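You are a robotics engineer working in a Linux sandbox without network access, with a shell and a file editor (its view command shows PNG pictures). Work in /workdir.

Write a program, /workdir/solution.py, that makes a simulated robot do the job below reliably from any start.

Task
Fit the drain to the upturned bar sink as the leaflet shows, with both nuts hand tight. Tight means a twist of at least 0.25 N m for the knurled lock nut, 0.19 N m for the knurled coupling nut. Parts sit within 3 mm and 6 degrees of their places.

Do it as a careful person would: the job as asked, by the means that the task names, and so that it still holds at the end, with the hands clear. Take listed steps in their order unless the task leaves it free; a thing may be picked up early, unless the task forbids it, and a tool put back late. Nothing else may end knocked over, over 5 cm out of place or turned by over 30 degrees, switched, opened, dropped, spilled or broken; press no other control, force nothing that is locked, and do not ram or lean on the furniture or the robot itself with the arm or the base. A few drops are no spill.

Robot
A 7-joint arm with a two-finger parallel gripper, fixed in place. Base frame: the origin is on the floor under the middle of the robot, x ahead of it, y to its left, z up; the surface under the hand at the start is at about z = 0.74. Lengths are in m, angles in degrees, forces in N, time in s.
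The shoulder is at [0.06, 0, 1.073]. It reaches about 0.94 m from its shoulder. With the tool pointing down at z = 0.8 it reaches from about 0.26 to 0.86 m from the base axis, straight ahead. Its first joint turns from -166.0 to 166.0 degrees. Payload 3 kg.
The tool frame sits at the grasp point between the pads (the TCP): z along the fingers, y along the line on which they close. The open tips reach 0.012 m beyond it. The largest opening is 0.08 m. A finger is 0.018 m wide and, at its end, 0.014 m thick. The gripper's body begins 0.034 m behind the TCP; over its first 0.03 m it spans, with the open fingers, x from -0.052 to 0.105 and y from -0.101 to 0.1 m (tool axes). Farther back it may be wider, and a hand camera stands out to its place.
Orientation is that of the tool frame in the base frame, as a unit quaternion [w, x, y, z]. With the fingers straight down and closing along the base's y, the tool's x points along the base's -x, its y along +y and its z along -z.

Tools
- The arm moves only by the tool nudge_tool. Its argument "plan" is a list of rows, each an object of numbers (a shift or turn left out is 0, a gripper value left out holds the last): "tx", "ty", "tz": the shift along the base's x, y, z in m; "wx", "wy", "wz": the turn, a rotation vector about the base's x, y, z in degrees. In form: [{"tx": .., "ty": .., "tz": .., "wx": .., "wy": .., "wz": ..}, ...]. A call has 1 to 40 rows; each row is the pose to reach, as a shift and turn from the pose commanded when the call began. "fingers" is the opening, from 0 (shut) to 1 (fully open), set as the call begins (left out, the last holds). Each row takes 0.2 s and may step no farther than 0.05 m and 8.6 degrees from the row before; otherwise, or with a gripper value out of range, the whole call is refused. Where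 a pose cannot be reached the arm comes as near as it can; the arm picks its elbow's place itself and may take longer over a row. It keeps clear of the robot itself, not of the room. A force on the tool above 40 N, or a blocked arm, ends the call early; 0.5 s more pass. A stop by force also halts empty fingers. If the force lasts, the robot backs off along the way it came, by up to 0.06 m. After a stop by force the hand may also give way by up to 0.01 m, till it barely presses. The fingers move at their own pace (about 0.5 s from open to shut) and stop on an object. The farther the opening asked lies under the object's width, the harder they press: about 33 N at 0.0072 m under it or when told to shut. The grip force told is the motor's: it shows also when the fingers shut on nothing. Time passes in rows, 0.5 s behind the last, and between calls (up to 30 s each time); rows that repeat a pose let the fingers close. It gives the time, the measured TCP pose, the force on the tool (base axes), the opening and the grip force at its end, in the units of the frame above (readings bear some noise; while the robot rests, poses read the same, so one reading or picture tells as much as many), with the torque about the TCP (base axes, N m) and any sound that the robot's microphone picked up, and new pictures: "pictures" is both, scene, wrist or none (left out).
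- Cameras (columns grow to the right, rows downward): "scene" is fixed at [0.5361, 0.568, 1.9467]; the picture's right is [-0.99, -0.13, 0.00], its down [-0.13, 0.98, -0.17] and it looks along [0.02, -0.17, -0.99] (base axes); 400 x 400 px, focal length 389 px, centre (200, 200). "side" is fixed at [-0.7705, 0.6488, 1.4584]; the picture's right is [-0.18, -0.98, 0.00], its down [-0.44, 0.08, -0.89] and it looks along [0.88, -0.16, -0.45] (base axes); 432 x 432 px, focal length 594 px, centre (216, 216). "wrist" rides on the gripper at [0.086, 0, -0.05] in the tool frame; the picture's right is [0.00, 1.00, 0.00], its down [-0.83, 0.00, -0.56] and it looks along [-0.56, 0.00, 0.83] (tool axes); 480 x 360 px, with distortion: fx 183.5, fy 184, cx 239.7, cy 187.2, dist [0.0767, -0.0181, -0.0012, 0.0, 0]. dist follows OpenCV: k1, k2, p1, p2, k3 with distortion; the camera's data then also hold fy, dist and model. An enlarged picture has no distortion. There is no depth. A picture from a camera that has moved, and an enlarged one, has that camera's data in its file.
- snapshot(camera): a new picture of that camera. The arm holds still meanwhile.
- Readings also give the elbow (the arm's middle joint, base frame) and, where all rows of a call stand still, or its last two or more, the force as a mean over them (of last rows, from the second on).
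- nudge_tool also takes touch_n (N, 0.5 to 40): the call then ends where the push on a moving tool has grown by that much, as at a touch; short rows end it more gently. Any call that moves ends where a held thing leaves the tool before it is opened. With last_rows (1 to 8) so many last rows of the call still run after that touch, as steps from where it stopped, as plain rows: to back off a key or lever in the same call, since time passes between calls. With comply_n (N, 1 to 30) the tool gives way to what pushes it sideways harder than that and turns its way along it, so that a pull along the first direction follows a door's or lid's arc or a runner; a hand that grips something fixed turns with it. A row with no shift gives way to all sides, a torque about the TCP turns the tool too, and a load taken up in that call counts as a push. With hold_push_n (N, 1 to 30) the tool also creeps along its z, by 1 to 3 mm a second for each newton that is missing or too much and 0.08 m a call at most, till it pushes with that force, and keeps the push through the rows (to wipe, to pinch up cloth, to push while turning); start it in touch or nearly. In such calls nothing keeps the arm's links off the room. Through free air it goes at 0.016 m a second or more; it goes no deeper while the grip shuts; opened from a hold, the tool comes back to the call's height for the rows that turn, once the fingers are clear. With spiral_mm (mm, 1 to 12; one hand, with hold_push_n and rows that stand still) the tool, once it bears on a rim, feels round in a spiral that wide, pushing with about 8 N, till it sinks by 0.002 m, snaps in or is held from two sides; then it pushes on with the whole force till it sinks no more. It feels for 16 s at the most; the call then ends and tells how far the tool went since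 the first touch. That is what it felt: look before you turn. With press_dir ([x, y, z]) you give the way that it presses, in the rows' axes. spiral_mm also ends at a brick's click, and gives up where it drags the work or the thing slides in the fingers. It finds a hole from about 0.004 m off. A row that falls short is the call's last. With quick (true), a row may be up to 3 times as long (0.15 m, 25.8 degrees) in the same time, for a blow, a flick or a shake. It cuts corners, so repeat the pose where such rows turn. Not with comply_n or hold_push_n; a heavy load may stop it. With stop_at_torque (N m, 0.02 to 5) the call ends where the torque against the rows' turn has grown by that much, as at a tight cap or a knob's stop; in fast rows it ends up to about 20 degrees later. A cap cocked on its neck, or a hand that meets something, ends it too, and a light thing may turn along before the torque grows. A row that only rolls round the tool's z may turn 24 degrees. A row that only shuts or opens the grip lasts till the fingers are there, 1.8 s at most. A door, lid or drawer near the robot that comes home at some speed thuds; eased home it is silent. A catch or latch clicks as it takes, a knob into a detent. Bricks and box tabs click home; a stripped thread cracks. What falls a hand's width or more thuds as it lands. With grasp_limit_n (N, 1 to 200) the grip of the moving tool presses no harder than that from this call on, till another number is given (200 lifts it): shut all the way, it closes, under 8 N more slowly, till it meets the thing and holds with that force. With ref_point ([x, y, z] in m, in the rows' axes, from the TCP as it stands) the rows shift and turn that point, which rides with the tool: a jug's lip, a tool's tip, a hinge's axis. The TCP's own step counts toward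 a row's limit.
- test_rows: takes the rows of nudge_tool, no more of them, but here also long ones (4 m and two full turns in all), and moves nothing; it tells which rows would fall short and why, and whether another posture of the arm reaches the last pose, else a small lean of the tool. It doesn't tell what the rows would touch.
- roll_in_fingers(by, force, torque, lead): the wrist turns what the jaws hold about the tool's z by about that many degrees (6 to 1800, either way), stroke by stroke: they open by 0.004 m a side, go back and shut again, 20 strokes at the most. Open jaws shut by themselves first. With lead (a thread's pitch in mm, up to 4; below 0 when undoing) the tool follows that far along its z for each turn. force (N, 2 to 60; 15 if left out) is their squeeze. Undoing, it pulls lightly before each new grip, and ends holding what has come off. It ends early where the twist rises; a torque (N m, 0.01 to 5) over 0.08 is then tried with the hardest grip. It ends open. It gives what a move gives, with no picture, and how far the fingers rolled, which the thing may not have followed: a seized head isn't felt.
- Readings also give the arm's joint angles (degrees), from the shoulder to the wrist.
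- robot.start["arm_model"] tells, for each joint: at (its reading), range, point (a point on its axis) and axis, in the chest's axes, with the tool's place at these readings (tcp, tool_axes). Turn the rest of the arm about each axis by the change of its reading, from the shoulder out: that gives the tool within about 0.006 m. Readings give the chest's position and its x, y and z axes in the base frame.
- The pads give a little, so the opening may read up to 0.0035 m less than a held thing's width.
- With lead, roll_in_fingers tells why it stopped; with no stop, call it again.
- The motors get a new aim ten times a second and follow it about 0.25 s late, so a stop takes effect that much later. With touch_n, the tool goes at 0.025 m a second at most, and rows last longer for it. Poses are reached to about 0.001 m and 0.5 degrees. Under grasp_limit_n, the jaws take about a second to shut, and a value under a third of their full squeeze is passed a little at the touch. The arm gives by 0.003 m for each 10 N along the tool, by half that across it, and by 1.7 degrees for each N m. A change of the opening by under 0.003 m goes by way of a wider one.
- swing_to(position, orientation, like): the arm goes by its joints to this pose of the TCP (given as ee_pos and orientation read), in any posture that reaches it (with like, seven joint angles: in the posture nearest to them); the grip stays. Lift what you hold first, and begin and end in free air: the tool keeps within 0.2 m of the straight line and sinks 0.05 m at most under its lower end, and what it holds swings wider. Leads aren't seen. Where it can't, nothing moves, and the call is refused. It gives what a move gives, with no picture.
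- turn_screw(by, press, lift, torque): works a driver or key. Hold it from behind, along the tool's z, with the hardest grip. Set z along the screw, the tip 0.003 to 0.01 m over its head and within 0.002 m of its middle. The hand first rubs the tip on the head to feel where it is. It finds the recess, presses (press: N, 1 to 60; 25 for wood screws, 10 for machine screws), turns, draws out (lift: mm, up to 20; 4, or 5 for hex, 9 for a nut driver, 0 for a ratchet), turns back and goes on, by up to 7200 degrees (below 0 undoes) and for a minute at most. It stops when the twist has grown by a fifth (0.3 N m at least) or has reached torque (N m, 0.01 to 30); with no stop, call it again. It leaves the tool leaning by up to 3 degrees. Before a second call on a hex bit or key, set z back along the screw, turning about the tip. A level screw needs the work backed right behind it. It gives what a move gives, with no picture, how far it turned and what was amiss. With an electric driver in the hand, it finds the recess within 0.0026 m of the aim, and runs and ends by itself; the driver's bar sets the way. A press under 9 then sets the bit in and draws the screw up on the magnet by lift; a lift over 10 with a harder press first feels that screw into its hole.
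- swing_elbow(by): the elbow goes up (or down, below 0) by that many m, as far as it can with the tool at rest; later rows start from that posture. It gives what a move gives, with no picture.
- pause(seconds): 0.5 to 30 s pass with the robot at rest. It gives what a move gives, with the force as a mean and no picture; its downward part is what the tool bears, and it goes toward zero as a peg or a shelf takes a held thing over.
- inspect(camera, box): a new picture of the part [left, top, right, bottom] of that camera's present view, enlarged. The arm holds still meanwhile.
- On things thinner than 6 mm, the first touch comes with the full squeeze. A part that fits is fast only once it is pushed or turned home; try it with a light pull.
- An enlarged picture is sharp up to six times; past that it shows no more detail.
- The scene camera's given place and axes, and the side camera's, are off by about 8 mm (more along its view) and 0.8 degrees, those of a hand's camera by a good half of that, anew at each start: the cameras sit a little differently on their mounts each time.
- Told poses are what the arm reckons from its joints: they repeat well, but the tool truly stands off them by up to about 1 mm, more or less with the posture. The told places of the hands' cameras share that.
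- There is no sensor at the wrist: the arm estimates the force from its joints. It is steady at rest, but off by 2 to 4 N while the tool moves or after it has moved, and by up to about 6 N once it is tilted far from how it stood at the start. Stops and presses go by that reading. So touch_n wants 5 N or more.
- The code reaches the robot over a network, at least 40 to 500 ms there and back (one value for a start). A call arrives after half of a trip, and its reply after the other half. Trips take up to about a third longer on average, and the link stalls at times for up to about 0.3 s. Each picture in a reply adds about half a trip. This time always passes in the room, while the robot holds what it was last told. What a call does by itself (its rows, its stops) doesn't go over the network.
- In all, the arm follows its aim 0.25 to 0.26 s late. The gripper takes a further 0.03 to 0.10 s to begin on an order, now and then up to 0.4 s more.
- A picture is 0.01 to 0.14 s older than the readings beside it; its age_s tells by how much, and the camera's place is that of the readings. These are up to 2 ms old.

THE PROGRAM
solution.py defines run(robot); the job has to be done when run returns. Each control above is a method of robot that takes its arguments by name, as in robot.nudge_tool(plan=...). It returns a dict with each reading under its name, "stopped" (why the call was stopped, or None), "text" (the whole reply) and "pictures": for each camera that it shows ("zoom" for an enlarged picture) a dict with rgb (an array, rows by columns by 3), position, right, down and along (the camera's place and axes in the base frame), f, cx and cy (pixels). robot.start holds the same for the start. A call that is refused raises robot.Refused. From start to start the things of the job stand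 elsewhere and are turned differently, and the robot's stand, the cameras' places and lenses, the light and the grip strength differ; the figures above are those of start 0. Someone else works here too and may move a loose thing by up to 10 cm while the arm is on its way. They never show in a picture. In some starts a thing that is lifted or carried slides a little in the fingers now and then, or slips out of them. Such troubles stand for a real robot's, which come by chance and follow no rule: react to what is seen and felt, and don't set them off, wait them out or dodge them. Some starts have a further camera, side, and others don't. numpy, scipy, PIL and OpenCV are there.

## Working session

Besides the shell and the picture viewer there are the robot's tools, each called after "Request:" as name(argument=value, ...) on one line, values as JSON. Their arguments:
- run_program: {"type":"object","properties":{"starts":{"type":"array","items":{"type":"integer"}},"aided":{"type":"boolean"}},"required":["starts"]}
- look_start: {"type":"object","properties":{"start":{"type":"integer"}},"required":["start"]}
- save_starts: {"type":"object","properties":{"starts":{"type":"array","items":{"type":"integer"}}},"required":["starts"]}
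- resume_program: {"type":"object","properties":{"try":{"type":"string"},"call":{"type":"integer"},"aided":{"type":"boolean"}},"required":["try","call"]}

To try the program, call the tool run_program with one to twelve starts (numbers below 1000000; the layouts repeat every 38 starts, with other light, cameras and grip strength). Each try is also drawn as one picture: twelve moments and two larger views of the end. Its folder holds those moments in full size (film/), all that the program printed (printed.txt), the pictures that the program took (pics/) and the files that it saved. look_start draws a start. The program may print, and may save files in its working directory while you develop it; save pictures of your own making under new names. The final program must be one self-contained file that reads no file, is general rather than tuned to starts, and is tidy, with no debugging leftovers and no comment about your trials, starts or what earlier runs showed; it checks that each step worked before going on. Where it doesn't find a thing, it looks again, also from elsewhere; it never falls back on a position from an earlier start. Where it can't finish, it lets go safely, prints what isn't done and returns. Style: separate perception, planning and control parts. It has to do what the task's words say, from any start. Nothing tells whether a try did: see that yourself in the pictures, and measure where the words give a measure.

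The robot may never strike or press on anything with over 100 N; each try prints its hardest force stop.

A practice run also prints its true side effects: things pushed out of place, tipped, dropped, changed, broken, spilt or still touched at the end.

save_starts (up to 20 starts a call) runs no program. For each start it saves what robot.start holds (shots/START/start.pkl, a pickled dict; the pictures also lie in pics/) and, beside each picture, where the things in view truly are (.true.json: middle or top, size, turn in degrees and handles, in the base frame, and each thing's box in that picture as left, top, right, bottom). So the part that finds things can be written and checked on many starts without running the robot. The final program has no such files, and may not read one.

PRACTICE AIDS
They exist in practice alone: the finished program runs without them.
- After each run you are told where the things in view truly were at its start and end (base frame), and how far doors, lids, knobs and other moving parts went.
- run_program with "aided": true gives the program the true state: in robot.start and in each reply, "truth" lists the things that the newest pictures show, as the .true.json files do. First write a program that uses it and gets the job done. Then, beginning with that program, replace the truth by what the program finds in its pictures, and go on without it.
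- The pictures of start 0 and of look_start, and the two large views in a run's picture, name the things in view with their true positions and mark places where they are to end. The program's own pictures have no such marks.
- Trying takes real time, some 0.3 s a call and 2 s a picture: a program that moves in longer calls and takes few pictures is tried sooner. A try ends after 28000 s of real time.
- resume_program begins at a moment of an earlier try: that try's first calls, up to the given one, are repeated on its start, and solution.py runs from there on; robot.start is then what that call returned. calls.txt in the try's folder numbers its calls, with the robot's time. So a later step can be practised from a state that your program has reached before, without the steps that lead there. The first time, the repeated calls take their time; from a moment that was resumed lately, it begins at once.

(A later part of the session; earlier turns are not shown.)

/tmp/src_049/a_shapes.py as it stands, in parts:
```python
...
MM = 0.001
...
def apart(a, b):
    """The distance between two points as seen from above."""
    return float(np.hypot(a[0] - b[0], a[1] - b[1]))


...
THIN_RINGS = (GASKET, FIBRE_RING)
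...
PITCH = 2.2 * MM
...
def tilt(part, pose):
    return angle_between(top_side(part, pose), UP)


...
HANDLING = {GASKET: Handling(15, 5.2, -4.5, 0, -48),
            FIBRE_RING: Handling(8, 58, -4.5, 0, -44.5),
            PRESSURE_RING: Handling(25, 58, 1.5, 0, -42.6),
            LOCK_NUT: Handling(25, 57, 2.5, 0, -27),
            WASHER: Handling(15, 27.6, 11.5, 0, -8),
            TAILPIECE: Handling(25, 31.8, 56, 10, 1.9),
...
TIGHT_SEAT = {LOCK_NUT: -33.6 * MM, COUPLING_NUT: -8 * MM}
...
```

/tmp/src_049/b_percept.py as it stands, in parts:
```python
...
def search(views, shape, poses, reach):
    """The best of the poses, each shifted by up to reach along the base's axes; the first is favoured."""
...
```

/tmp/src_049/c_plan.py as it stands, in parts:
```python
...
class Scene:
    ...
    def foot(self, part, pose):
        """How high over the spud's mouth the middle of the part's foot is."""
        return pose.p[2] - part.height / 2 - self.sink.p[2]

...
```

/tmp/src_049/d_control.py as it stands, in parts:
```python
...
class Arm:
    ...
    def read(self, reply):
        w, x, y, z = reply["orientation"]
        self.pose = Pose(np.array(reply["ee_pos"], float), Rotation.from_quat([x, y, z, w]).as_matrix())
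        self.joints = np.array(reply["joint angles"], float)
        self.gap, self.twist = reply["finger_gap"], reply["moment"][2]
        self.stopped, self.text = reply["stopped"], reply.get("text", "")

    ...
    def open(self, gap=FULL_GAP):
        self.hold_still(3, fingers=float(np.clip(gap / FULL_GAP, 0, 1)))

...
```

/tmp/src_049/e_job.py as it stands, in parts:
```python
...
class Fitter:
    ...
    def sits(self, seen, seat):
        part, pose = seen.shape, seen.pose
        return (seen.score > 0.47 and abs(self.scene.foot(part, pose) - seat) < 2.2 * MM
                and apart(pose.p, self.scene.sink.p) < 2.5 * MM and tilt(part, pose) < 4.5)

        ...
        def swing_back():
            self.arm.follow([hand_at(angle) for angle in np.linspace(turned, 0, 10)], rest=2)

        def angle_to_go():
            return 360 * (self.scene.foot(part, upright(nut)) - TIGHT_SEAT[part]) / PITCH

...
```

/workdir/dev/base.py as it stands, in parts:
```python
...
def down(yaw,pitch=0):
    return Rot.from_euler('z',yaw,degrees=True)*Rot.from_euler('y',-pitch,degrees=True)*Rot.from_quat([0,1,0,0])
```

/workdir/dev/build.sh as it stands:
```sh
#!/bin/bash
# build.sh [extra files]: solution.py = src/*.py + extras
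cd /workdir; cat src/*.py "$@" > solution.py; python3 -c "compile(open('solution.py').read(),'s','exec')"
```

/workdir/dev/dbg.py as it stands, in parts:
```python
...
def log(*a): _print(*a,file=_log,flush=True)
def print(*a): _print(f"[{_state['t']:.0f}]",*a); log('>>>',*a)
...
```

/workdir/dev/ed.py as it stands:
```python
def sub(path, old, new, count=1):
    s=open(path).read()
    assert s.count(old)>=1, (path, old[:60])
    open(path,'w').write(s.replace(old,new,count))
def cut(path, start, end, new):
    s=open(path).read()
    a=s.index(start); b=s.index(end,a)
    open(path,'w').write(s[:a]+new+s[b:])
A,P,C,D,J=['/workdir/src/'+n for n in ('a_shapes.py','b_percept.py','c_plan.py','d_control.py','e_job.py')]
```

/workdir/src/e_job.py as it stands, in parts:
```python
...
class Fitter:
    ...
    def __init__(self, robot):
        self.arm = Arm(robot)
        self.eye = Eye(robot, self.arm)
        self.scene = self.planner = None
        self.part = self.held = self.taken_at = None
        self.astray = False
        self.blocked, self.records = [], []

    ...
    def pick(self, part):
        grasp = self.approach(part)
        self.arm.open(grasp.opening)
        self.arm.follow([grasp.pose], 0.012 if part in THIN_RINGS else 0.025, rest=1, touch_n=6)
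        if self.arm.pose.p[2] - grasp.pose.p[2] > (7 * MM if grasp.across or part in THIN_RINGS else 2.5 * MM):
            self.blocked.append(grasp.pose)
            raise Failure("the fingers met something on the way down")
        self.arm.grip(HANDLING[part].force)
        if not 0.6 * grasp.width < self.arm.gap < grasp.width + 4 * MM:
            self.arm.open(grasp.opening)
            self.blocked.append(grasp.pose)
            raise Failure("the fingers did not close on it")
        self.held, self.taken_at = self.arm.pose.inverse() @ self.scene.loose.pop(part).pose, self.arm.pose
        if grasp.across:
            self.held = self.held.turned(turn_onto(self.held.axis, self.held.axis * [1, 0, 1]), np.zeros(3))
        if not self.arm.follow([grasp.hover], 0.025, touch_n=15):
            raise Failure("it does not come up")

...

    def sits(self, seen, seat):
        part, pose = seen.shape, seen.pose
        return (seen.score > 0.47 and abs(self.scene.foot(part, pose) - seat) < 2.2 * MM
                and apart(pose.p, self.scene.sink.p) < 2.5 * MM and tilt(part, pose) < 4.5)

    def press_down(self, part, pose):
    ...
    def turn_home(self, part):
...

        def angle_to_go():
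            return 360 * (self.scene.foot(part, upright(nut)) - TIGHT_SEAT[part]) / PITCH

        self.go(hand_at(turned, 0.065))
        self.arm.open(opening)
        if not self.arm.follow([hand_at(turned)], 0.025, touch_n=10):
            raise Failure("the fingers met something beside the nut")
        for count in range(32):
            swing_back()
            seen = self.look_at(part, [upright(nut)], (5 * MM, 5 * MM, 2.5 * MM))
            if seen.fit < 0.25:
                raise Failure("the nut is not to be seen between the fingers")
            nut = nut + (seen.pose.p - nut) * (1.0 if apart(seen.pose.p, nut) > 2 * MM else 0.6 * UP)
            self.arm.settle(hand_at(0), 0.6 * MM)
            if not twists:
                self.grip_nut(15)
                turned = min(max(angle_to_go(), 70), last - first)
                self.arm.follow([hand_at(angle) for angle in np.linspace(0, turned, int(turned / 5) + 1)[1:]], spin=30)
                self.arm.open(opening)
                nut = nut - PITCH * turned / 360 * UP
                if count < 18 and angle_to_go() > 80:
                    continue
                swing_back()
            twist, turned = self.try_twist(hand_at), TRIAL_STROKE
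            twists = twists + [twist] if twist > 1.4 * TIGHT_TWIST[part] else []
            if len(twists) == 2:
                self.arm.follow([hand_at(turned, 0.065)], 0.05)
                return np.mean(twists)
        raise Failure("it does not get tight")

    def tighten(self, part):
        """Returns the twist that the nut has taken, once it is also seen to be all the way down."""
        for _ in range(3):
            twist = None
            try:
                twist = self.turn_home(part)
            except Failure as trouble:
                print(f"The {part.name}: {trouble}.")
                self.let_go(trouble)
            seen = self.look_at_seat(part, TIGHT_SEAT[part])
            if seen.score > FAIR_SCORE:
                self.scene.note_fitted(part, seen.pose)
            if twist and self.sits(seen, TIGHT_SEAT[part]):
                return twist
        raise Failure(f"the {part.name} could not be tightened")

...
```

Request:
run_program(starts=[62,63,64,65,66,67,68,69,70,71,72,73])

```text
start 62: the program ran to its end; ended at 1307 s after 644 calls; force stops 0; side effects: none; picture: runs/049_start62/film.png
truly, at the start (base frame, m): rubber gasket middle [0.272, 0.583, 0.759], turned -45.0 degrees; fibre friction ring middle [0.209, 0.675, 0.758], turned -45.0 degrees; pressure ring middle [0.438, 0.684, 0.753], turned 161.0 degrees; flanged washer middle [0.549, 0.232, 0.758], turned -168.0 degrees; chrome tailpiece middle [0.777, 0.337, 0.794], turned -97.0 degrees; knurled lock nut middle [0.378, 0.78, 0.755], turned 63.0 degrees; knurled coupling nut middle [0.733, 0.402, 0.757], turned 4.0 degrees
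truly, at the end (base frame, m): rubber gasket middle [0.488, 0.452, 0.861], turned -87.0 degrees; fibre friction ring middle [0.488, 0.452, 0.863], turned -82.0 degrees; pressure ring middle [0.489, 0.451, 0.869], turned 125.0 degrees; flanged washer middle [0.489, 0.452, 0.908], turned -178.0 degrees; chrome tailpiece middle [0.489, 0.451, 0.954], turned -89.0 degrees; knurled lock nut middle [0.489, 0.452, 0.88], turned 21.0 degrees; knurled coupling nut middle [0.489, 0.452, 0.907], turned -171.0 degrees; bar sink middle [0.489, 0.452, 0.828], turned -64.0 degrees; drain job board middle [0.491, 0.449, 0.749], turned -45.0 degrees
[108] The rubber gasket is in its place.
[160] The fibre friction ring is in its place.
[207] The pressure ring is in its place.
[255] The knurled lock nut is in its place.
[492] The knurled lock nut is tight: it took 0.57 N m.
[554] The flanged washer is in its place.
[600] The chrome tailpiece is in its place.
[616] The knurled coupling nut: it is not where it seemed to be.
[680] The knurled coupling nut is in its place.
[1305] The knurled coupling nut is tight: it took 0.88 N m.

start 63: the program ran to its end; ended at 1023 s after 480 calls; force stops 0; side effects: none; picture: runs/049_start63/film.png
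truly, at the start (base frame, m): rubber gasket middle [0.202, 0.583, 0.759], turned -45.0 degrees; fibre friction ring middle [0.138, 0.675, 0.758], turned -45.0 degrees; pressure ring middle [0.319, 0.675, 0.753], turned -25.0 degrees; flanged washer middle [0.657, 0.162, 0.758], turned -118.0 degrees; chrome tailpiece middle [0.571, 0.202, 0.794], turned 174.0 degrees; knurled lock nut middle [0.122, 0.53, 0.755], turned -64.0 degrees; knurled coupling nut middle [0.665, 0.408, 0.757], turned 173.0 degrees; bar sink middle [0.428, 0.456, 0.828], turned -45.0 degrees; drain job board middle [0.421, 0.449, 0.749], turned -45.0 degrees
truly, at the end (base frame, m): rubber gasket middle [0.427, 0.454, 0.861], turned -69.0 degrees; fibre friction ring middle [0.427, 0.455, 0.863], turned -65.0 degrees; pressure ring middle [0.428, 0.455, 0.869], turned -47.0 degrees; flanged washer middle [0.427, 0.454, 0.908], turned -68.0 degrees; chrome tailpiece middle [0.426, 0.454, 0.954], turned -157.0 degrees; knurled lock nut middle [0.427, 0.455, 0.88], turned -115.0 degrees; knurled coupling nut middle [0.427, 0.455, 0.907], turned 23.0 degrees; bar sink middle [0.427, 0.455, 0.828], turned -46.0 degrees; drain job board middle [0.421, 0.449, 0.749], turned -45.0 degrees
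[117] The rubber gasket is in its place.
[173] The fibre friction ring is in its place.
[225] The pressure ring is in its place.
[276] The knurled lock nut is in its place.
[504] The knurled lock nut is tight: it took 0.61 N m.
[567] The flanged washer is in its place.
[614] The chrome tailpiece is in its place.
[670] The knurled coupling nut is in its place.
[1020] The knurled coupling nut is tight: it took 0.57 N m.

start 64: the program ran to its end; ended at 1018 s after 487 calls; force stops 0; side effects: none; picture: runs/049_start64/film.png
truly, at the start (base frame, m): rubber gasket middle [0.166, 0.548, 0.759], turned -45.0 degrees; fibre friction ring middle [0.103, 0.64, 0.758], turned -45.0 degrees; pressure ring middle [0.334, 0.663, 0.753], turned 65.0 degrees; flanged washer middle [0.617, 0.105, 0.758], turned 37.0 degrees; chrome tailpiece middle [0.475, 0.222, 0.794], turned -163.0 degrees; knurled lock nut middle [0.05, 0.549, 0.755], turned 158.0 degrees; knurled coupling nut middle [0.659, 0.165, 0.757], turned 9.0 degrees; bar sink middle [0.392, 0.421, 0.828], turned -45.0 degrees; drain job board middle [0.385, 0.414, 0.749], turned -45.0 degrees
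truly, at the end (base frame, m): rubber gasket middle [0.391, 0.42, 0.861], turned -72.0 degrees; fibre friction ring middle [0.39, 0.419, 0.863], turned -54.0 degrees; pressure ring middle [0.39, 0.419, 0.869], turned 58.0 degrees; flanged washer middle [0.391, 0.42, 0.908], turned 76.0 degrees; chrome tailpiece middle [0.391, 0.42, 0.954], turned -155.0 degrees; knurled lock nut middle [0.391, 0.42, 0.88], turned 100.0 degrees; knurled coupling nut middle [0.391, 0.42, 0.907], turned -137.0 degrees; bar sink middle [0.391, 0.42, 0.828], turned -48.0 degrees; drain job board middle [0.386, 0.414, 0.749], turned -45.0 degrees
[118] The rubber gasket is in its place.
[176] The fibre friction ring is in its place.
[225] The pressure ring is in its place.
[276] The knurled lock nut is in its place.
[518] The knurled lock nut is tight: it took 0.49 N m.
[582] The flanged washer is in its place.
[625] The chrome tailpiece is in its place.
[679] The knurled coupling nut is in its place.
[1014] The knurled coupling nut is tight: it took 0.72 N m.

start 65: the program ran to its end; ended at 1050 s after 517 calls; force stops 0; side effects: none; picture: runs/049_start65/film.png
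truly, at the start (base frame, m): rubber gasket middle [0.166, 0.548, 0.759], turned -45.0 degrees; fibre friction ring middle [0.103, 0.64, 0.758], turned -45.0 degrees; pressure ring middle [0.25, 0.761, 0.753], turned -35.0 degrees; flanged washer middle [0.578, 0.081, 0.758], turned 6.0 degrees; chrome tailpiece middle [0.43, 0.17, 0.794], turned -78.0 degrees; knurled lock nut middle [0.257, 0.582, 0.755], turned 151.0 degrees; knurled coupling nut middle [0.531, 0.252, 0.757], turned -169.0 degrees; bar sink middle [0.392, 0.421, 0.828], turned -45.0 degrees; drain job board middle [0.385, 0.414, 0.749], turned -45.0 degrees
truly, at the end (base frame, m): rubber gasket middle [0.39, 0.42, 0.861], turned -74.0 degrees; fibre friction ring middle [0.391, 0.42, 0.863], turned -56.0 degrees; pressure ring middle [0.39, 0.421, 0.869], turned -66.0 degrees; flanged washer middle [0.391, 0.42, 0.908], turned 42.0 degrees; chrome tailpiece middle [0.391, 0.421, 0.954], turned -53.0 degrees; knurled lock nut middle [0.39, 0.421, 0.88], turned -146.0 degrees; knurled coupling nut middle [0.39, 0.421, 0.907], turned -13.0 degrees; bar sink middle [0.39, 0.421, 0.828], turned -48.0 degrees; drain job board middle [0.385, 0.414, 0.749], turned -45.0 degrees
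[111] The rubber gasket is in its place.
[166] The fibre friction ring is in its place.
[219] The pressure ring is in its place.
[271] The knurled lock nut is in its place.
[495] The knurled lock nut is tight: it took 0.77 N m.
[524] The flanged washer: it is not where it seemed to be.
[591] The flanged washer is in its place.
[640] The chrome tailpiece is in its place.
[718] The knurled coupling nut is in its place.
[1047] The knurled coupling nut is tight: it took 0.78 N m.

start 66: the program ran to its end; ended at 896 s after 501 calls; force stops 0; side effects: none; picture: runs/049_start66/film.png
truly, at the start (base frame, m): rubber gasket middle [0.272, 0.583, 0.759], turned -45.0 degrees; fibre friction ring middle [0.209, 0.675, 0.758], turned -45.0 degrees; pressure ring middle [0.426, 0.675, 0.753], turned -124.0 degrees; flanged washer middle [0.768, 0.359, 0.758], turned 123.0 degrees; chrome tailpiece middle [0.786, 0.252, 0.794], turned 141.0 degrees; knurled lock nut middle [0.197, 0.556, 0.755], turned 128.0 degrees; knurled coupling nut middle [0.571, 0.159, 0.757], turned 51.0 degrees; bar sink middle [0.499, 0.456, 0.828], turned -45.0 degrees; drain job board middle [0.491, 0.449, 0.749], turned -45.0 degrees
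truly, at the end (base frame, m): rubber gasket middle [0.497, 0.458, 0.861], turned -74.0 degrees; fibre friction ring middle [0.497, 0.457, 0.863], turned -64.0 degrees; pressure ring middle [0.498, 0.457, 0.869], turned -143.0 degrees; chrome tailpiece middle [0.498, 0.457, 0.954], turned 167.0 degrees; knurled lock nut middle [0.498, 0.457, 0.88], turned 113.0 degrees; knurled coupling nut middle [0.498, 0.457, 0.907], turned -102.0 degrees; bar sink middle [0.498, 0.457, 0.828], turned -46.0 degrees; drain job board middle [0.491, 0.449, 0.749], turned -45.0 degrees
[109] The rubber gasket is in its place.
[155] The fibre friction ring is in its place.
[198] The pressure ring is in its place.
[240] The knurled lock nut is in its place.
[453] The knurled lock nut is tight: it took 0.53 N m.
[508] The flanged washer is in its place.
[549] The chrome tailpiece is in its place.
[603] The knurled coupling nut is in its place.
[894] The knurled coupling nut is tight: it took 0.81 N m.

start 67: the program ran to its end; ended at 1012 s after 552 calls; force stops 0; side effects: none; picture: runs/049_start67/film.png
truly, at the start (base frame, m): rubber gasket middle [0.237, 0.619, 0.759], turned -45.0 degrees; fibre friction ring middle [0.173, 0.711, 0.758], turned -45.0 degrees; pressure ring middle [0.112, 0.648, 0.753], turned -134.0 degrees; flanged washer middle [0.642, 0.273, 0.758], turned 32.0 degrees; chrome tailpiece middle [0.496, 0.25, 0.794], turned -2.0 degrees; knurled lock nut middle [0.34, 0.82, 0.755], turned 97.0 degrees; knurled coupling nut middle [0.626, 0.181, 0.757], turned 108.0 degrees; bar sink middle [0.463, 0.491, 0.828], turned -45.0 degrees; drain job board middle [0.456, 0.484, 0.749], turned -45.0 degrees
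truly, at the end (base frame, m): rubber gasket middle [0.461, 0.492, 0.861], turned -73.0 degrees; fibre friction ring middle [0.461, 0.491, 0.863], turned -73.0 degrees; pressure ring middle [0.461, 0.492, 0.869], turned -173.0 degrees; flanged washer middle [0.461, 0.492, 0.908], turned 56.0 degrees; chrome tailpiece middle [0.461, 0.492, 0.954], turned 18.0 degrees; knurled lock nut middle [0.461, 0.492, 0.88], turned -75.0 degrees; knurled coupling nut middle [0.461, 0.492, 0.907], turned -40.0 degrees; bar sink middle [0.461, 0.492, 0.828], turned -46.0 degrees; drain job board middle [0.456, 0.484, 0.749], turned -45.0 degrees
[94] The rubber gasket is in its place.
[124] The fibre friction ring: it slipped out of the fingers.
[206] The fibre friction ring is in its place.
[233] The pressure ring: it slipped out of the fingers.
[295] The pressure ring is in its place.
[346] The knurled lock nut is in its place.
[561] The knurled lock nut is tight: it took 0.71 N m.
[612] The flanged washer is in its place.
[655] The chrome tailpiece is in its place.
[706] The knurled coupling nut is in its place.
[1011] The knurled coupling nut is tight: it took 0.69 N m.

start 68: the program ran to its end; ended at 1011 s after 499 calls; force stops 0; side effects: none; picture: runs/049_start68/film.png
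truly, at the start (base frame, m): rubber gasket middle [0.131, 0.583, 0.759], turned -45.0 degrees; fibre friction ring middle [0.067, 0.675, 0.758], turned -45.0 degrees; pressure ring middle [0.246, 0.687, 0.753], turned 52.0 degrees; flanged washer middle [0.586, 0.11, 0.758], turned -153.0 degrees; chrome tailpiece middle [0.55, 0.204, 0.794], turned -100.0 degrees; knurled lock nut middle [0.128, 0.757, 0.755], turned 106.0 degrees; knurled coupling nut middle [0.593, 0.39, 0.757], turned -140.0 degrees; bar sink middle [0.357, 0.456, 0.828], turned -45.0 degrees
truly, at the end (base frame, m): rubber gasket middle [0.355, 0.453, 0.861], turned -74.0 degrees; fibre friction ring middle [0.356, 0.453, 0.863], turned -56.0 degrees; pressure ring middle [0.356, 0.453, 0.869], turned 24.0 degrees; flanged washer middle [0.356, 0.454, 0.908], turned -125.0 degrees; chrome tailpiece middle [0.356, 0.453, 0.954], turned -66.0 degrees; knurled lock nut middle [0.356, 0.454, 0.88], turned 54.0 degrees; knurled coupling nut middle [0.356, 0.454, 0.907], turned 90.0 degrees; bar sink middle [0.356, 0.454, 0.828], turned -49.0 degrees; drain job board middle [0.35, 0.449, 0.749], turned -45.0 degrees
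[107] The rubber gasket is in its place.
[160] The fibre friction ring is in its place.
[210] The pressure ring is in its place.
[260] The knurled lock nut is in its place.
[505] The knurled lock nut is tight: it took 0.86 N m.
[576] The flanged washer is in its place.
[624] The chrome tailpiece is in its place.
[674] The knurled coupling nut is in its place.
[1009] The knurled coupling nut is tight: it took 0.77 N m.

start 69: the program ran to its end; ended at 938 s after 504 calls; force stops 0; side effects: none; picture: runs/049_start69/film.png
truly, at the start (base frame, m): rubber gasket middle [0.131, 0.583, 0.759], turned -45.0 degrees; fibre friction ring middle [0.067, 0.675, 0.758], turned -45.0 degrees; pressure ring middle [0.105, 0.487, 0.753], turned 48.0 degrees; flanged washer middle [0.652, 0.286, 0.758], turned 57.0 degrees; chrome tailpiece middle [0.404, 0.231, 0.794], turned 134.0 degrees; knurled lock nut middle [0.19, 0.814, 0.755], turned -57.0 degrees; knurled coupling nut middle [0.578, 0.228, 0.757], turned -98.0 degrees; bar sink middle [0.357, 0.456, 0.828], turned -45.0 degrees; drain job board middle [0.35, 0.449, 0.749], turned -45.0 degrees
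truly, at the end (base frame, m): rubber gasket middle [0.354, 0.456, 0.861], turned -71.0 degrees; fibre friction ring middle [0.355, 0.455, 0.863], turned -53.0 degrees; pressure ring middle [0.355, 0.456, 0.869], turned 13.0 degrees; flanged washer middle [0.356, 0.455, 0.908], turned 94.0 degrees; chrome tailpiece middle [0.356, 0.456, 0.954], turned 156.0 degrees; knurled lock nut middle [0.355, 0.455, 0.88], turned -100.0 degrees; knurled coupling nut middle [0.355, 0.455, 0.907], turned 114.0 degrees; bar sink middle [0.355, 0.455, 0.828], turned -47.0 degrees; drain job board middle [0.35, 0.449, 0.749], turned -45.0 degrees
[100] The rubber gasket is in its place.
[148] The fibre friction ring is in its place.
[192] The pressure ring is in its place.
[238] The knurled lock nut is in its place.
[456] The knurled lock nut is tight: it took 0.96 N m.
[481] The flanged washer: it is not where it seemed to be.
[536] The flanged washer is in its place.
[578] The chrome tailpiece is in its place.
[629] The knurled coupling nut is in its place.
[936] The knurled coupling nut is tight: it took 0.75 N m.

start 70: the program ran to its end; ended at 962 s after 494 calls; force stops 0; side effects: none; picture: runs/049_start70/film.png
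truly, at the start (base frame, m): rubber gasket middle [0.202, 0.583, 0.759], turned -45.0 degrees; fibre friction ring middle [0.138, 0.675, 0.758], turned -45.0 degrees; pressure ring middle [0.365, 0.748, 0.753], turned 71.0 degrees; flanged washer middle [0.622, 0.13, 0.758], turned 172.0 degrees; chrome tailpiece middle [0.745, 0.194, 0.794], turned -76.0 degrees; knurled lock nut middle [0.057, 0.634, 0.755], turned -159.0 degrees; knurled coupling nut middle [0.494, 0.16, 0.757], turned 2.0 degrees
truly, at the end (base frame, m): rubber gasket middle [0.423, 0.459, 0.861], turned -74.0 degrees; fibre friction ring middle [0.423, 0.458, 0.863], turned -71.0 degrees; pressure ring middle [0.422, 0.458, 0.869], turned 58.0 degrees; flanged washer middle [0.423, 0.459, 0.908], turned -156.0 degrees; chrome tailpiece middle [0.423, 0.458, 0.954], turned -47.0 degrees; knurled lock nut middle [0.423, 0.459, 0.88], turned 153.0 degrees; knurled coupling nut middle [0.423, 0.459, 0.907], turned -152.0 degrees; bar sink middle [0.423, 0.459, 0.828], turned -51.0 degrees; drain job board middle [0.421, 0.449, 0.749], turned -45.0 degrees
[108] The rubber gasket is in its place.
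[159] The fibre friction ring is in its place.
[208] The pressure ring is in its place.
[257] The knurled lock nut is in its place.
[486] The knurled lock nut is tight: it took 0.81 N m.
[554] The flanged washer is in its place.
[601] The chrome tailpiece is in its place.
[653] The knurled coupling nut is in its place.
[960] The knurled coupling nut is tight: it took 0.84 N m.

start 71: the program ran to its end; ended at 1167 s after 532 calls; force stops 0; side effects: none; picture: runs/049_start71/film.png
truly, at the start (base frame, m): rubber gasket middle [0.272, 0.654, 0.759], turned -45.0 degrees; fibre friction ring middle [0.209, 0.746, 0.758], turned -45.0 degrees; pressure ring middle [0.359, 0.716, 0.753], turned -4.0 degrees; flanged washer middle [0.53, 0.26, 0.758], turned -119.0 degrees; chrome tailpiece middle [0.664, 0.402, 0.794], turned 80.0 degrees; knurled lock nut middle [0.256, 0.827, 0.755], turned -9.0 degrees; knurled coupling nut middle [0.77, 0.248, 0.757], turned -95.0 degrees
truly, at the end (base frame, m): rubber gasket middle [0.488, 0.528, 0.861], turned -72.0 degrees; fibre friction ring middle [0.488, 0.529, 0.863], turned -67.0 degrees; pressure ring middle [0.489, 0.529, 0.869], turned -31.0 degrees; flanged washer middle [0.489, 0.529, 0.908], turned -103.0 degrees; chrome tailpiece middle [0.489, 0.529, 0.954], turned 62.0 degrees; knurled lock nut middle [0.488, 0.529, 0.88], turned 152.0 degrees; knurled coupling nut middle [0.488, 0.529, 0.907], turned 111.0 degrees; bar sink middle [0.488, 0.529, 0.828], turned -51.0 degrees; drain job board middle [0.491, 0.52, 0.749], turned -45.0 degrees
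[139] The rubber gasket is in its place.
[196] The fibre friction ring is in its place.
[251] The pressure ring is in its place.
[314] The knurled lock nut is in its place.
[551] The knurled lock nut is tight: it took 0.68 N m.
[619] The flanged washer is in its place.
[669] The chrome tailpiece is in its place.
[730] The knurled coupling nut is in its place.
[1164] The knurled coupling nut is tight: it took 0.73 N m.

start 72: the program ran to its end; ended at 1010 s after 476 calls; force stops 1, the hardest at 40 N; side effects: none; picture: runs/049_start72/film.png
truly, at the start (base frame, m): rubber gasket middle [0.272, 0.583, 0.759], turned -45.0 degrees; fibre friction ring middle [0.209, 0.675, 0.758], turned -45.0 degrees; pressure ring middle [0.325, 0.738, 0.753], turned 112.0 degrees; flanged washer middle [0.581, 0.172, 0.758], turned -101.0 degrees; chrome tailpiece middle [0.649, 0.318, 0.794], turned 55.0 degrees; knurled lock nut middle [0.237, 0.783, 0.755], turned -123.0 degrees; knurled coupling nut middle [0.766, 0.392, 0.757], turned -162.0 degrees; bar sink middle [0.499, 0.456, 0.828], turned -45.0 degrees
truly, at the end (base frame, m): rubber gasket middle [0.498, 0.457, 0.861], turned -73.0 degrees; fibre friction ring middle [0.498, 0.457, 0.863], turned -69.0 degrees; pressure ring middle [0.498, 0.457, 0.869], turned 80.0 degrees; flanged washer middle [0.498, 0.458, 0.908], turned -77.0 degrees; chrome tailpiece middle [0.499, 0.457, 0.954], turned 40.0 degrees; knurled lock nut middle [0.498, 0.457, 0.88], turned -175.0 degrees; knurled coupling nut middle [0.498, 0.457, 0.907], turned 29.0 degrees; bar sink middle [0.498, 0.457, 0.828], turned -50.0 degrees; drain job board middle [0.492, 0.449, 0.749], turned -45.0 degrees
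[110] The rubber gasket is in its place.
[167] The fibre friction ring is in its place.
[221] The pressure ring is in its place.
[271] The knurled lock nut is in its place.
[495] The knurled lock nut is tight: it took 0.81 N m.
[566] The flanged washer is in its place.
[613] The chrome tailpiece is in its place.
[669] The knurled coupling nut is in its place.
[1007] The knurled coupling nut is tight: it took 0.93 N m.

start 73: the program ran to its end; ended at 935 s after 518 calls; force stops 0; side effects: none; picture: runs/049_start73/film.png
truly, at the start (base frame, m): rubber gasket middle [0.202, 0.583, 0.759], turned -45.0 degrees; fibre friction ring middle [0.138, 0.675, 0.758], turned -45.0 degrees; pressure ring middle [0.083, 0.583, 0.753], turned 139.0 degrees; flanged washer middle [0.602, 0.137, 0.758], turned -40.0 degrees; chrome tailpiece middle [0.625, 0.346, 0.794], turned 84.0 degrees; knurled lock nut middle [0.339, 0.649, 0.755], turned 0.0 degrees; knurled coupling nut middle [0.477, 0.19, 0.757], turned 54.0 degrees; bar sink middle [0.428, 0.456, 0.828], turned -45.0 degrees; drain job board middle [0.421, 0.449, 0.749], turned -45.0 degrees
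truly, at the end (base frame, m): rubber gasket middle [0.424, 0.455, 0.861], turned -68.0 degrees; fibre friction ring middle [0.424, 0.455, 0.863], turned -65.0 degrees; pressure ring middle [0.424, 0.455, 0.869], turned 79.0 degrees; flanged washer middle [0.424, 0.455, 0.908], turned -2.0 degrees; chrome tailpiece middle [0.425, 0.455, 0.954], turned 89.0 degrees; knurled lock nut middle [0.424, 0.455, 0.88], turned 73.0 degrees; knurled coupling nut middle [0.424, 0.455, 0.907], turned -99.0 degrees; bar sink middle [0.424, 0.455, 0.828], turned -45.0 degrees; drain job board middle [0.42, 0.449, 0.749], turned -45.0 degrees
[89] The rubber gasket is in its place.
[136] The fibre friction ring is in its place.
[151] The pressure ring: it is not where it seemed to be.
[188] The pressure ring: it slipped out of the fingers.
[276] The pressure ring is in its place.
[317] The knurled lock nut is in its place.
[511] The knurled lock nut is tight: it took 0.62 N m.
[560] The flanged washer is in its place.
[602] The chrome tailpiece is in its place.
[648] The knurled coupling nut is in its place.
[933] The knurled coupling nut is tight: it took 0.55 N m.
```

```bash
cd /workdir; awk '/coupling nut is in its place/{f=1} f' runs/049_start62/log.txt | grep -E "TWIST|turn_home|look_at_seat|check_sink|>>>" | cut -c1-150; grep -n -i "force on the tool\|stopped" runs/049_start72/log.txt | grep -v "changed by as much" | cut -c1-260
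```

```text
>>> The knurled coupling nut is in its place.
  #83 turn_home 0.3s scale 4.6: knurled coupling nut fit 0.64 col 0.98 p[498.1 454.8 915.9] tilt 1.4
  #84 turn_home 0.2s scale 4.6: knurled coupling nut fit 0.64 col 0.99 p[497.8 454.4 915.4] tilt 0.4
  #85 turn_home 0.2s scale 4.6: knurled coupling nut fit 0.64 col 0.98 p[497.9 454.6 915.4] tilt 0.7
  #86 turn_home 0.1s scale 4.6: knurled coupling nut fit 0.63 col 0.97 p[497.6 454.1 914.6] tilt 0.6
  #87 turn_home 0.1s scale 4.6: knurled coupling nut fit 0.61 col 1.00 p[498.  454.2 914.8] tilt 1.9
  #88 turn_home 0.1s scale 4.6: knurled coupling nut fit 0.62 col 0.99 p[497.8 454.1 914.1] tilt 0.9
  #89 turn_home 0.1s scale 4.6: knurled coupling nut fit 0.60 col 0.97 p[498.1 453.9 913.7] tilt 2.0
  #90 turn_home 0.2s scale 4.6: knurled coupling nut fit 0.65 col 0.99 p[497.8 453.6 913. ] tilt 1.0
  #91 turn_home 0.1s scale 4.6: knurled coupling nut fit 0.64 col 0.98 p[498.  453.7 912.5] tilt 0.6
  #92 turn_home 0.1s scale 4.6: knurled coupling nut fit 0.63 col 0.97 p[497.8 453.6 912.3] tilt 0.9
  #93 turn_home 0.1s scale 4.6: knurled coupling nut fit 0.64 col 0.93 p[497.5 453.6 911.7] tilt 0.3
  #94 turn_home 0.1s scale 4.6: knurled coupling nut fit 0.64 col 0.95 p[497.6 454.  911.4] tilt 0.2
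  #95 turn_home 0.2s scale 4.7: knurled coupling nut fit 0.62 col 0.97 p[497.4 453.5 910.7] tilt 0.5
  #96 turn_home 0.3s scale 4.6: knurled coupling nut fit 0.61 col 0.98 p[497.6 453.7 910.5] tilt 0.3
  #97 turn_home 0.1s scale 4.7: knurled coupling nut fit 0.62 col 0.98 p[497.5 453.7 910. ] tilt 0.5
  #98 turn_home 0.2s scale 4.6: knurled coupling nut fit 0.64 col 0.98 p[497.4 453.9 909.4] tilt 0.5
  #99 turn_home 0.2s scale 4.7: knurled coupling nut fit 0.65 col 0.95 p[497.5 453.9 908.9] tilt 0.3
  #100 turn_home 0.1s scale 4.7: knurled coupling nut fit 0.61 col 0.99 p[497.8 453.8 909. ] tilt 1.1
  #101 turn_home 0.1s scale 4.6: knurled coupling nut fit 0.64 col 0.93 p[497.7 454.1 908.2] tilt 1.6
  try_twist 28.4s TWIST 0.83 yaw []
  #102 turn_home 0.1s scale 4.6: knurled coupling nut fit 0.62 col 0.98 p[496.6 454.6 908.5] tilt 1.1
  try_twist 36.6s TWIST 0.82 yaw []
  #103 check_sink 0.1s scale 2.7: bar sink fit 0.68 col 1.00 p[497.6 453.4 906.7] tilt 0.0
  #104 look_at_seat 0.1s scale 5.5: knurled coupling nut fit 0.61 col 1.00 p[497.7 453.4 909.1] tilt 1.4
  #105 look_at_seat 0.2s scale 3.4: knurled coupling nut fit 0.59 col 1.00 p[497.5 453.5 908.4] tilt 2.1
  #106 turn_home 0.1s scale 4.6: knurled coupling nut fit 0.59 col 0.96 p[496.5 454.1 908.7] tilt 1.9
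  #107 turn_home 0.1s scale 4.6: knurled coupling nut fit 0.65 col 0.98 p[496.2 453.  908.1] tilt 0.9
  #108 turn_home 0.1s scale 4.7: knurled coupling nut fit 0.65 col 0.97 p[495.8 452.9 908.2] tilt 0.8
  #109 turn_home 0.1s scale 4.7: knurled coupling nut fit 0.67 col 0.96 p[495.9 453.  908. ] tilt 1.2
  #110 turn_home 0.1s scale 4.7: knurled coupling nut fit 0.65 col 0.97 p[495.3 453.  908.1] tilt 0.3
  #111 turn_home 0.1s scale 4.6: knurled coupling nut fit 0.66 col 1.00 p[495.7 451.9 908.1] tilt 0.7
  #112 turn_home 0.1s scale 4.6: knurled coupling nut fit 0.62 col 1.00 p[494.3 452.6 908.3] tilt 1.1
  #113 turn_home 0.1s scale 4.7: knurled coupling nut fit 0.59 col 0.97 p[493.6 452.2 908.2] tilt 0.3
  #114 turn_home 0.1s scale 4.7: knurled coupling nut fit 0.57 col 0.99 p[492.9 452.8 908.4] tilt 1.4
  #115 turn_home 0.1s scale 4.6: knurled coupling nut fit 0.57 col 1.00 p[492.3 451.8 908.5] tilt 0.9
  #116 turn_home 0.1s scale 4.7: knurled coupling nut fit 0.57 col 1.00 p[491.1 452.9 908.5] tilt 1.0
  #117 turn_home 0.1s scale 4.7: knurled coupling nut fit 0.51 col 0.99 p[490.6 451.7 908.1] tilt 0.2
  #118 turn_home 0.1s scale 4.6: knurled coupling nut fit 0.60 col 1.00 p[491.1 450.6 908.5] tilt 2.0
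  #119 turn_home 0.1s scale 4.6: knurled coupling nut fit 0.60 col 1.00 p[490.6 451.1 907.5] tilt 2.5
  try_twist 33.1s TWIST 0.94 yaw []
  #120 turn_home 0.1s scale 4.6: knurled coupling nut fit 0.63 col 1.00 p[489.1 451.6 907.7] tilt 1.1
  try_twist 33.6s TWIST 0.81 yaw []
  #121 check_sink 0.2s scale 2.7: bar sink fit 0.05 col 1.00 p[501.7 454.6 906.6] tilt 0.0
  #129 check_sink 0.2s scale 2.5: bar sink fit 0.57 col 1.00 p[489.7 450.5 907.3] tilt 0.0
  #130 look_at_seat 0.1s scale 5.5: knurled coupling nut fit 0.66 col 1.00 p[489.9 450.7 909.2] tilt 1.4
>>> The knurled coupling nut is tight: it took 0.88 N m.
46:   [86] nudge n14 {'touch_n': 6} p[246.5 578.9 768. ] F[0.3 1.4 0.4] Mz0.06 g11.6/0.0 j3 21 stopped in row 13: the force on the tool passed its limit at 40 N (the readings are from a
```

```bash
cd /workdir; cat > dev/t28.py <<'EOF'
import re,glob,sys,numpy as np
num=lambda s:np.array([float(x) for x in s.split()])
for d in sorted(sum([glob.glob(f'runs/{r}_start*') for r in sys.argv[1:]],[])):
    L=open(d+'/log.txt').read().split('\n'); out=[]; sink=None; N=[l for l in L]
    for i,l in enumerate(L):
        m=re.search(r'check_sink.*p\[([^\]]*)\]',l)
        if m: sink=num(m.group(1))
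        if "'grasp_limit_n': 15.0" in l and any('turn_home' in x for x in L[i-5:i]):
            mz=[float(re.search(r'Mz(\S+)',x).group(1)) for x in L[i:i+3] if 'Mz' in x]
            if len(mz)==3: out.append(f"{(mz[1]-mz[2])*100:.0f}")
        m=re.search(r'TWIST (\S+)',l)
        if m: out.append('T'+m.group(1)[1:])
        m=re.search(r'look_at_seat.*(lock|coupling) nut fit (\S+) col (\S+) p\[([^\]]*)\] tilt (\S+)',l)
        if m and out and out[-1][0]=='T': out.append(f"[{num(m.group(4))[2]-sink[2]+(27.1 if m.group(1)=='lock' else 0):.1f}]")
        if 'is tight' in l: out.append('|')
    print(d[-3:],' '.join(out))
EOF
python3 dev/t28.py 049 038 037; sed -n 36,52p runs/049_start72/log.txt | cut -c1-220
```

```text
t38 -6 2 -3 5 17 7 -2 7 T.66 T.59 [0.7] | 7 10 7 -4 -19 -2 -1 4 -3 -2 -8 30 -11 15 6 14 6 24 30 T.73 T.84 [0.7] |
t39 11 -14 29 -5 4 4 -6 10 T.58 T.75 [0.8] | 2 3 4 -12 13 0 1 -10 5 -1 9 11 5 19 9 -6 -5 4 37 T.97 T.61 [1.0] |
t40 32 -5 1 4 -2 6 9 7 T.86 T.81 [0.4] | 5 14 17 11 21 6 11 8 -11 -4 -15 -5 -4 0 -10 10 4 8 41 T.03 T.12 [1.1] |
t44 -3 -4 7 6 0 6 -5 -9 T.52 T.34 12 T.64 T.58 [0.9] | -3 5 -10 0 -7 -15 8 4 14 7 -9 -5 2 6 8 3 0 18 16 T.71 T.90 [2.0] |
t45 6 8 7 0 -1 -3 2 8 T.74 T.84 [-0.5] | -4 -4 8 -5 -12 -2 -6 -18 10 -2 6 0 2 -7 16 -3 -10 9 3 T.86 T.80 [1.8] |
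t46 -10 -2 -1 -9 2 -5 -8 -1 T.73 T.56 [-0.6] | -1 -1 1 -15 4 8 13 6 -8 -6 14 -19 -12 -18 -12 -34 -13 T.00 50 T.49 T.58 [1.2] |
t50 2 14 -1 -5 3 7 11 19 T.42 T.47 [1.6] | 17 -9 13 -15 15 12 -14 -19 -6 6 8 25 15 34 2 1 -4 -9 6 T.42 T.36 [1.6] |
t52 10 6 4 -2 4 -8 10 37 1 T.70 T.71 [0.8] | 4 1 6 -12 6 -4 -10 4 -2 -10 -2 4 -4 -4 5 -5 T.28 T.25 32 T.93 T.66 [1.3] |
t53 3 1 6 2 4 5 3 -1 T.52 T.62 [-0.2] | -1 -13 -4 8 -3 6 1 5 -11 -9 7 -5 -5 5 -7 5 T.04 9 T.40 T.59 [2.0] |
t54 -4 -4 -5 -5 -7 1 -4 16 T.84 T.69 [0.2] | 8 7 -1 -12 4 8 6 -10 3 0 -5 6 0 3 3 -1 1 19 T.59 T.63 [1.2] |
t57 13 6 3 2 3 -2 -1 T.07 38 T.76 T.65 [-0.6] | 0 11 13 -1 4 2 -5 -5 -6 -5 10 2 -5 -5 1 12 5 30 19 T.96 T.09 [2.1] |
t58 0 -2 -1 1 4 2 6 21 T.74 T.66 [0.5] | 0 -7 12 -12 3 1 1 3 6 -6 -14 -2 0 -5 0 2 3 18 23 T.88 T.76 [2.0] |
t79 4 -1 9 -7 14 1 -15 T.05 0 T.85 T.78 [0.8] | 17 4 17 9 8 15 8 25 3 4 12 18 -3 -5 0 T.24 -9 -12 T.64 T.87 [0.3] |
t80 2 4 -4 -4 -10 6 -1 -23 T.71 T.68 [-0.5] | 7 -6 19 -5 4 -1 -6 22 6 16 -13 6 8 7 0 -27 -14 16 18 T.72 T.92 [0.8] |
t81 
t85 4 -3 5 7 0 -1 12 -9 T.52 T.44 [-0.5] | 9 15 1 1 7 -9 2 -1 -3 4 9 -6 6 1 4 2 -7 T.11 14 T.45 T.55 [1.6] |
t86 
t87 0 -8 2 -5 1 -8 10 1 13 T.65 T.63 [-0.6] | -3 18 19 16 -2 -6 -10 2 -4 3 5 9 12 -7 -3 5 -9 21 T.54 T.78 [0.8] |
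t89 -8 15 0 4 13 4 1 12 T.62 T.61 [0.4] | -21 -6 2 18 -4 2 1 -15 8 -11 -11 -18 16 -5 1 -11 -7 30 40 T.62 T.60 [2.0] |
t93 8 5 1 0 -6 10 3 15 T.48 T.57 [-0.3] | -2 1 14 9 -3 -4 -11 3 5 0 -7 6 -1 4 -8 0 -9 25 T.47 T.39 [0.9] |
t94 -4 3 1 -7 8 -2 10 42 T.61 T.62 [1.7] | -3 -16 12 -5 -3 15 5 -4 7 6 10 6 14 6 -8 -36 17 11 20 T.59 T.97 [1.0] |
t97 0 3 -3 -1 2 -6 1 -15 T.62 T.62 [0.8] | 1 -2 9 -3 -7 3 -5 0 6 -8 -3 4 5 4 0 -4 -6 16 21 T.56 T.83 [1.4] |
t98 1 8 -9 -3 -9 28 10 21 T.37 T.53 [0.1] | 13 -3 24 26 -7 18 -13 16 -5 4 2 -15 16 6 3 -8 T0.12 0 T.63 T.47 [1.3] |
t99 0 5 5 4 -6 -6 4 16 T.83 T.59 [0.4] | 11 -7 -2 18 2 -12 -23 -9 4 -1 -20 5 4 -1 -11 -16 -3 28 10 T.53 T.81 [1.1] |
t62 -4 -7 3 16 -5 -22 -4 T0.02 43 T.59 T.54 [0.9] | 4 -2 -14 -4 4 -10 1 3 4 3 -22 5 9 19 -1 2 21 21 5 T.83 T.82 [2.4] 3 -1 16 16 17 29 5 21 10 33 24 24 21 9 T.94 T.81 [1.9] |
t63 7 -3 1 5 8 6 8 40 T.54 T.68 [0.5] | 4 10 -10 -4 9 -3 -9 -7 19 4 -14 13 1 9 15 5 T.24 -9 23 T.62 T.52 [1.0] |
t64 1 -1 -1 -1 0 1 6 T.02 31 T.53 T.45 [0.7] | 1 -4 4 -2 2 2 5 -7 6 8 6 -1 -6 1 3 -9 -5 30 34 T.57 T.87 [1.4] |
t65 2 3 3 3 1 -3 0 37 T.89 T.65 [-0.4] | 1 3 3 -4 17 -9 -1 -2 0 -3 2 -3 7 11 -13 -6 2 30 -2 T.81 T.74 [1.1] |
t66 3 1 -1 3 3 4 0 T.05 8 T.60 T.46 [-0.2] | -10 12 21 0 2 9 -8 -1 13 -6 -3 -16 2 -1 -10 -25 -5 14 -15 T.89 T.73 [1.1] |
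t67 -1 0 1 3 -4 1 -5 T0.02 -1 T.69 T.73 [0.7] | 8 4 -3 -1 1 -2 5 0 -3 -10 2 5 -5 -7 1 -4 0 10 26 T.60 T.77 [0.9] |
t68 2 -4 0 6 2 13 -3 44 5 T.77 T.95 [1.5] | -2 29 6 14 1 10 17 8 10 -14 0 17 5 17 -6 18 8 17 15 T.80 T.73 [1.1] |
t69 -1 6 9 -1 7 14 2 T.11 1 T.02 T.91 [0.1] | -3 6 -19 -15 -5 -14 10 -10 20 2 2 11 -3 13 -5 9 -10 25 44 T.81 T.69 [1.2] |
t70 8 5 5 1 2 4 -5 T.16 12 T.88 T.75 [-0.9] | -8 -1 2 -4 7 7 -7 -2 -6 10 3 0 2 4 2 0 1 35 T.85 T.83 [0.6] |
t71 -2 7 4 -3 2 -4 -3 8 T.69 T.67 [1.1] | 14 -4 10 9 -13 16 2 12 -5 -4 -11 -2 -8 -1 -9 14 -17 43 T.49 T.62 [1.5] 13 T.70 T.76 [1.5] |
t72 0 0 8 3 14 2 2 3 T.82 T.80 [-0.3] | 9 3 9 -5 3 -3 -1 -5 -3 0 2 5 3 -4 0 8 6 35 49 T.99 T.88 [0.7] |
t73 6 -4 8 0 1 -10 -3 0 T.76 T.48 [0.4] | 8 0 -4 5 5 4 -7 -1 -11 11 -16 16 -9 -12 1 7 T.13 -3 T.33 T.77 [0.6] |
  #10 confirm 0.3s scale 4.3: fibre friction ring fit 0.79 col 1.00 p[208.6 675.  755.7] tilt 0.7
  #11 confirm 0.3s scale 4.3: rubber gasket fit 0.82 col 1.00 p[272.6 582.6 756.8] tilt 0.3
  scan 17.4s SCAN lock nut 0.64; ure ring 0.65; ion ring 0.79; r gasket 0.82
  grasp 0.8s polar [607.5  72.1 762.6  27.8   0.   -0. ] open 11 body 38
   [73] nudge n14  p[246.7 578.1 867.4] F[1.8 0.6 1. ] Mz-0.04 g79.9/0.1 j3 27 
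   [78] nudge n20 {'touch_n': 10} p[246.5 577.9 792.5] F[ 0.1  0.8 -0.2] Mz0.11 g79.9/0.0 j3 23 
  #12 confirm 0.7s scale 4.3: rubber gasket fit 0.76 col 1.00 p[272.5 583.  757.2] tilt 0.2
  grasp 1.2s polar [607.8  72.1 763.   27.8   0.   -0. ] open 11 body 38
   [81] nudge n3 {'touch_n': 10} p[246.5 577.9 792.5] F[ 0.   0.8 -0.2] Mz0.12 g79.9/0.0 j3 23 
   [83] nudge n3 {'fingers': 0.14} p[246.7 578.1 792.6] F[ 0.4  0.9 -0.7] Mz0.09 g11.6/0.1 j3 23 
   [86] nudge n14 {'touch_n': 6} p[246.5 578.9 768. ] F[0.3 1.4 0.4] Mz0.06 g11.6/0.0 j3 21 stopped in row 13: the force on the tool passed its limit at 40 N (the readings are from a
   [89] nudge n8 {'fingers': 0.0, 'grasp_limit_n': 15.0} p[246.4 578.7 768. ] F[ 0.3  0.9 -0.4] Mz0.04 g5.7/14.2 j3 21 
   [91] nudge n5 {'touch_n': 15} p[246.6 578.4 792.9] F[ 0.1  0.2 -1.6] Mz-0.01 g5.7/14.5 j3 23 
  placing 2.4s polar [31.5  0.   0.1]
   [96] nudge n18  p[472.5 461.7 929.6] F[-0.3  0.5  0.1] Mz0.03 g5.7/15.0 j3 21 
  #13 check_hold 1.6s scale 5.6: rubber gasket fit 0.67 col 1.00 p[498.3 456.3 919.4] tilt 0.5
  check_hold 2.4s held [ -0.1 -26.3  10.3] [ -0.2   0.2 -57.3]
```

```bash
cd /workdir; awk '/coupling nut is in its place/{f=1} f' runs/049_start71/log.txt | grep -E "TWIST|look_at_seat|check_sink|>>>" | cut -c1-150; for d in runs/049_start*; do echo -n "${d:14} "; awk '/gasket is in its place/{exit} /check_hold/ && /held/{h=$0} /lower /{l=$0; hh=h} /0.875/{n++} END{sub(/.*held/,"",hh); sub(/.*s (True|False)/,"",l); print hh, l, "presses", n}' $d/log.txt; done; cat > /tmp/e.py <<'EOF'
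exec(open('/workdir/dev/ed.py').read())
sub(J,"0.012 if part in THIN_RINGS else 0.025, rest=1","0.007 if part in THIN_RINGS else 0.025, rest=1")
sub(J,'''    def sits(self, seen, seat):
        part, pose = seen.shape, seen.pose
        return (seen.score > 0.47 and abs(self.scene.foot(part, pose) - seat) < 2.2 * MM
                and apart(pose.p, self.scene.sink.p) < 2.5 * MM and tilt(part, pose) < 4.5)
''','''    def sits(self, seen, seat, slack=1.0):
        part, pose = seen.shape, seen.pose
        return (seen.score > 0.47 / slack and abs(self.scene.foot(part, pose) - seat) < 2.2 * MM * slack
                and apart(pose.p, self.scene.sink.p) < 2.5 * MM * slack and tilt(part, pose) < 4.5 * slack)
''')
sub(J,"if twist and self.sits(seen, TIGHT_SEAT[part]):","if twist and self.sits(seen, TIGHT_SEAT[part], slack=1.4):")
sub(J,"        for count in range(32):\n            swing_back()","        for _ in range(32):\n            swing_back()")
sub(J,'''                if count < 18 and angle_to_go() > 80:
''','''                self.winding -= turned
                if self.winding > 0 and angle_to_go() > 80:
''')
sub(J,'''all the way down."""
        for _ in range(3):''','''all the way down."""
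        self.winding = 360 * (HANDLING[part].seat - TIGHT_SEAT[part]) / PITCH
        for _ in range(3):''')
sub(J,"        self.astray = False\n        self.blocked, self.records","        self.astray, self.winding = False, 0.0\n        self.blocked, self.records")
EOF
python3 /tmp/e.py; bash dev/build.sh dev/dbg.py
```

```text
>>> The knurled coupling nut is in its place.
  try_twist 32.7s TWIST 0.49 yaw []
  try_twist 45.0s TWIST 0.62 yaw []
  #101 check_sink 0.1s scale 2.8: bar sink fit 0.40 col 1.00 p[491.9 532.  906.3] tilt 0.0
  #102 look_at_seat 0.1s scale 5.4: knurled coupling nut fit 0.62 col 1.00 p[488.7 529.2 907.8] tilt 1.1
  #103 look_at_seat 0.2s scale 3.4: knurled coupling nut fit 0.54 col 1.00 p[488.8 529.1 907.9] tilt 1.9
  try_twist 34.6s TWIST 0.70 yaw []
  try_twist 34.1s TWIST 0.76 yaw []
  #106 check_sink 0.1s scale 2.7: bar sink fit 0.64 col 1.00 p[488.3 529.2 906.2] tilt 0.0
  #107 look_at_seat 0.1s scale 5.5: knurled coupling nut fit 0.66 col 1.00 p[488.  529.1 907.7] tilt 1.0
>>> The knurled coupling nut is tight: it took 0.73 N m.
62  [ -0.  -26.5   9.7] [ -0.7   0.5 -57.3]  foot 1.2 presses 
63  [ -1.  -26.3   9.9] [ -3.    1.4 -57.2]  foot 1.6 presses 
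64  [ -1.  -26.6   8.6] [ -5.8   2.6 -57. ]  foot 3.5 presses 
65  [ -1.1 -26.1  10.7] [ -0.6  -0.  -57.3]  foot 0.1 presses 
66  [-2.1 26.   9.9] [  0.1  -0.1 -57.3]  foot 1.3 presses 1
67  [-1.4 26.3  9. ] [  0.3  -2.8 -57.2]  foot 1.1 presses 
68  [ -0.9 -26.1  10.1] [ -0.2   0.  -57.3]  foot 1.6 presses 
69  [ -1.9 -26.5  10.4] [ -0.3  -0.2 -57.3]  foot 0.2 presses 
70  [ -1.3 -26.3   9.9] [ -0.8   0.5 -57.3]  foot 1.4 presses 
71  [-1.  26.7 11. ] [  0.1   0.1 -57.3]  foot 0.8 presses 1
72  [ -0.1 -26.3  10.3] [ -0.2   0.2 -57.3]  foot 0.5 presses 
73  [ -1.  -25.6   9.2] [ -2.4   0.7 -57.2]  foot 2.7 presses 
```

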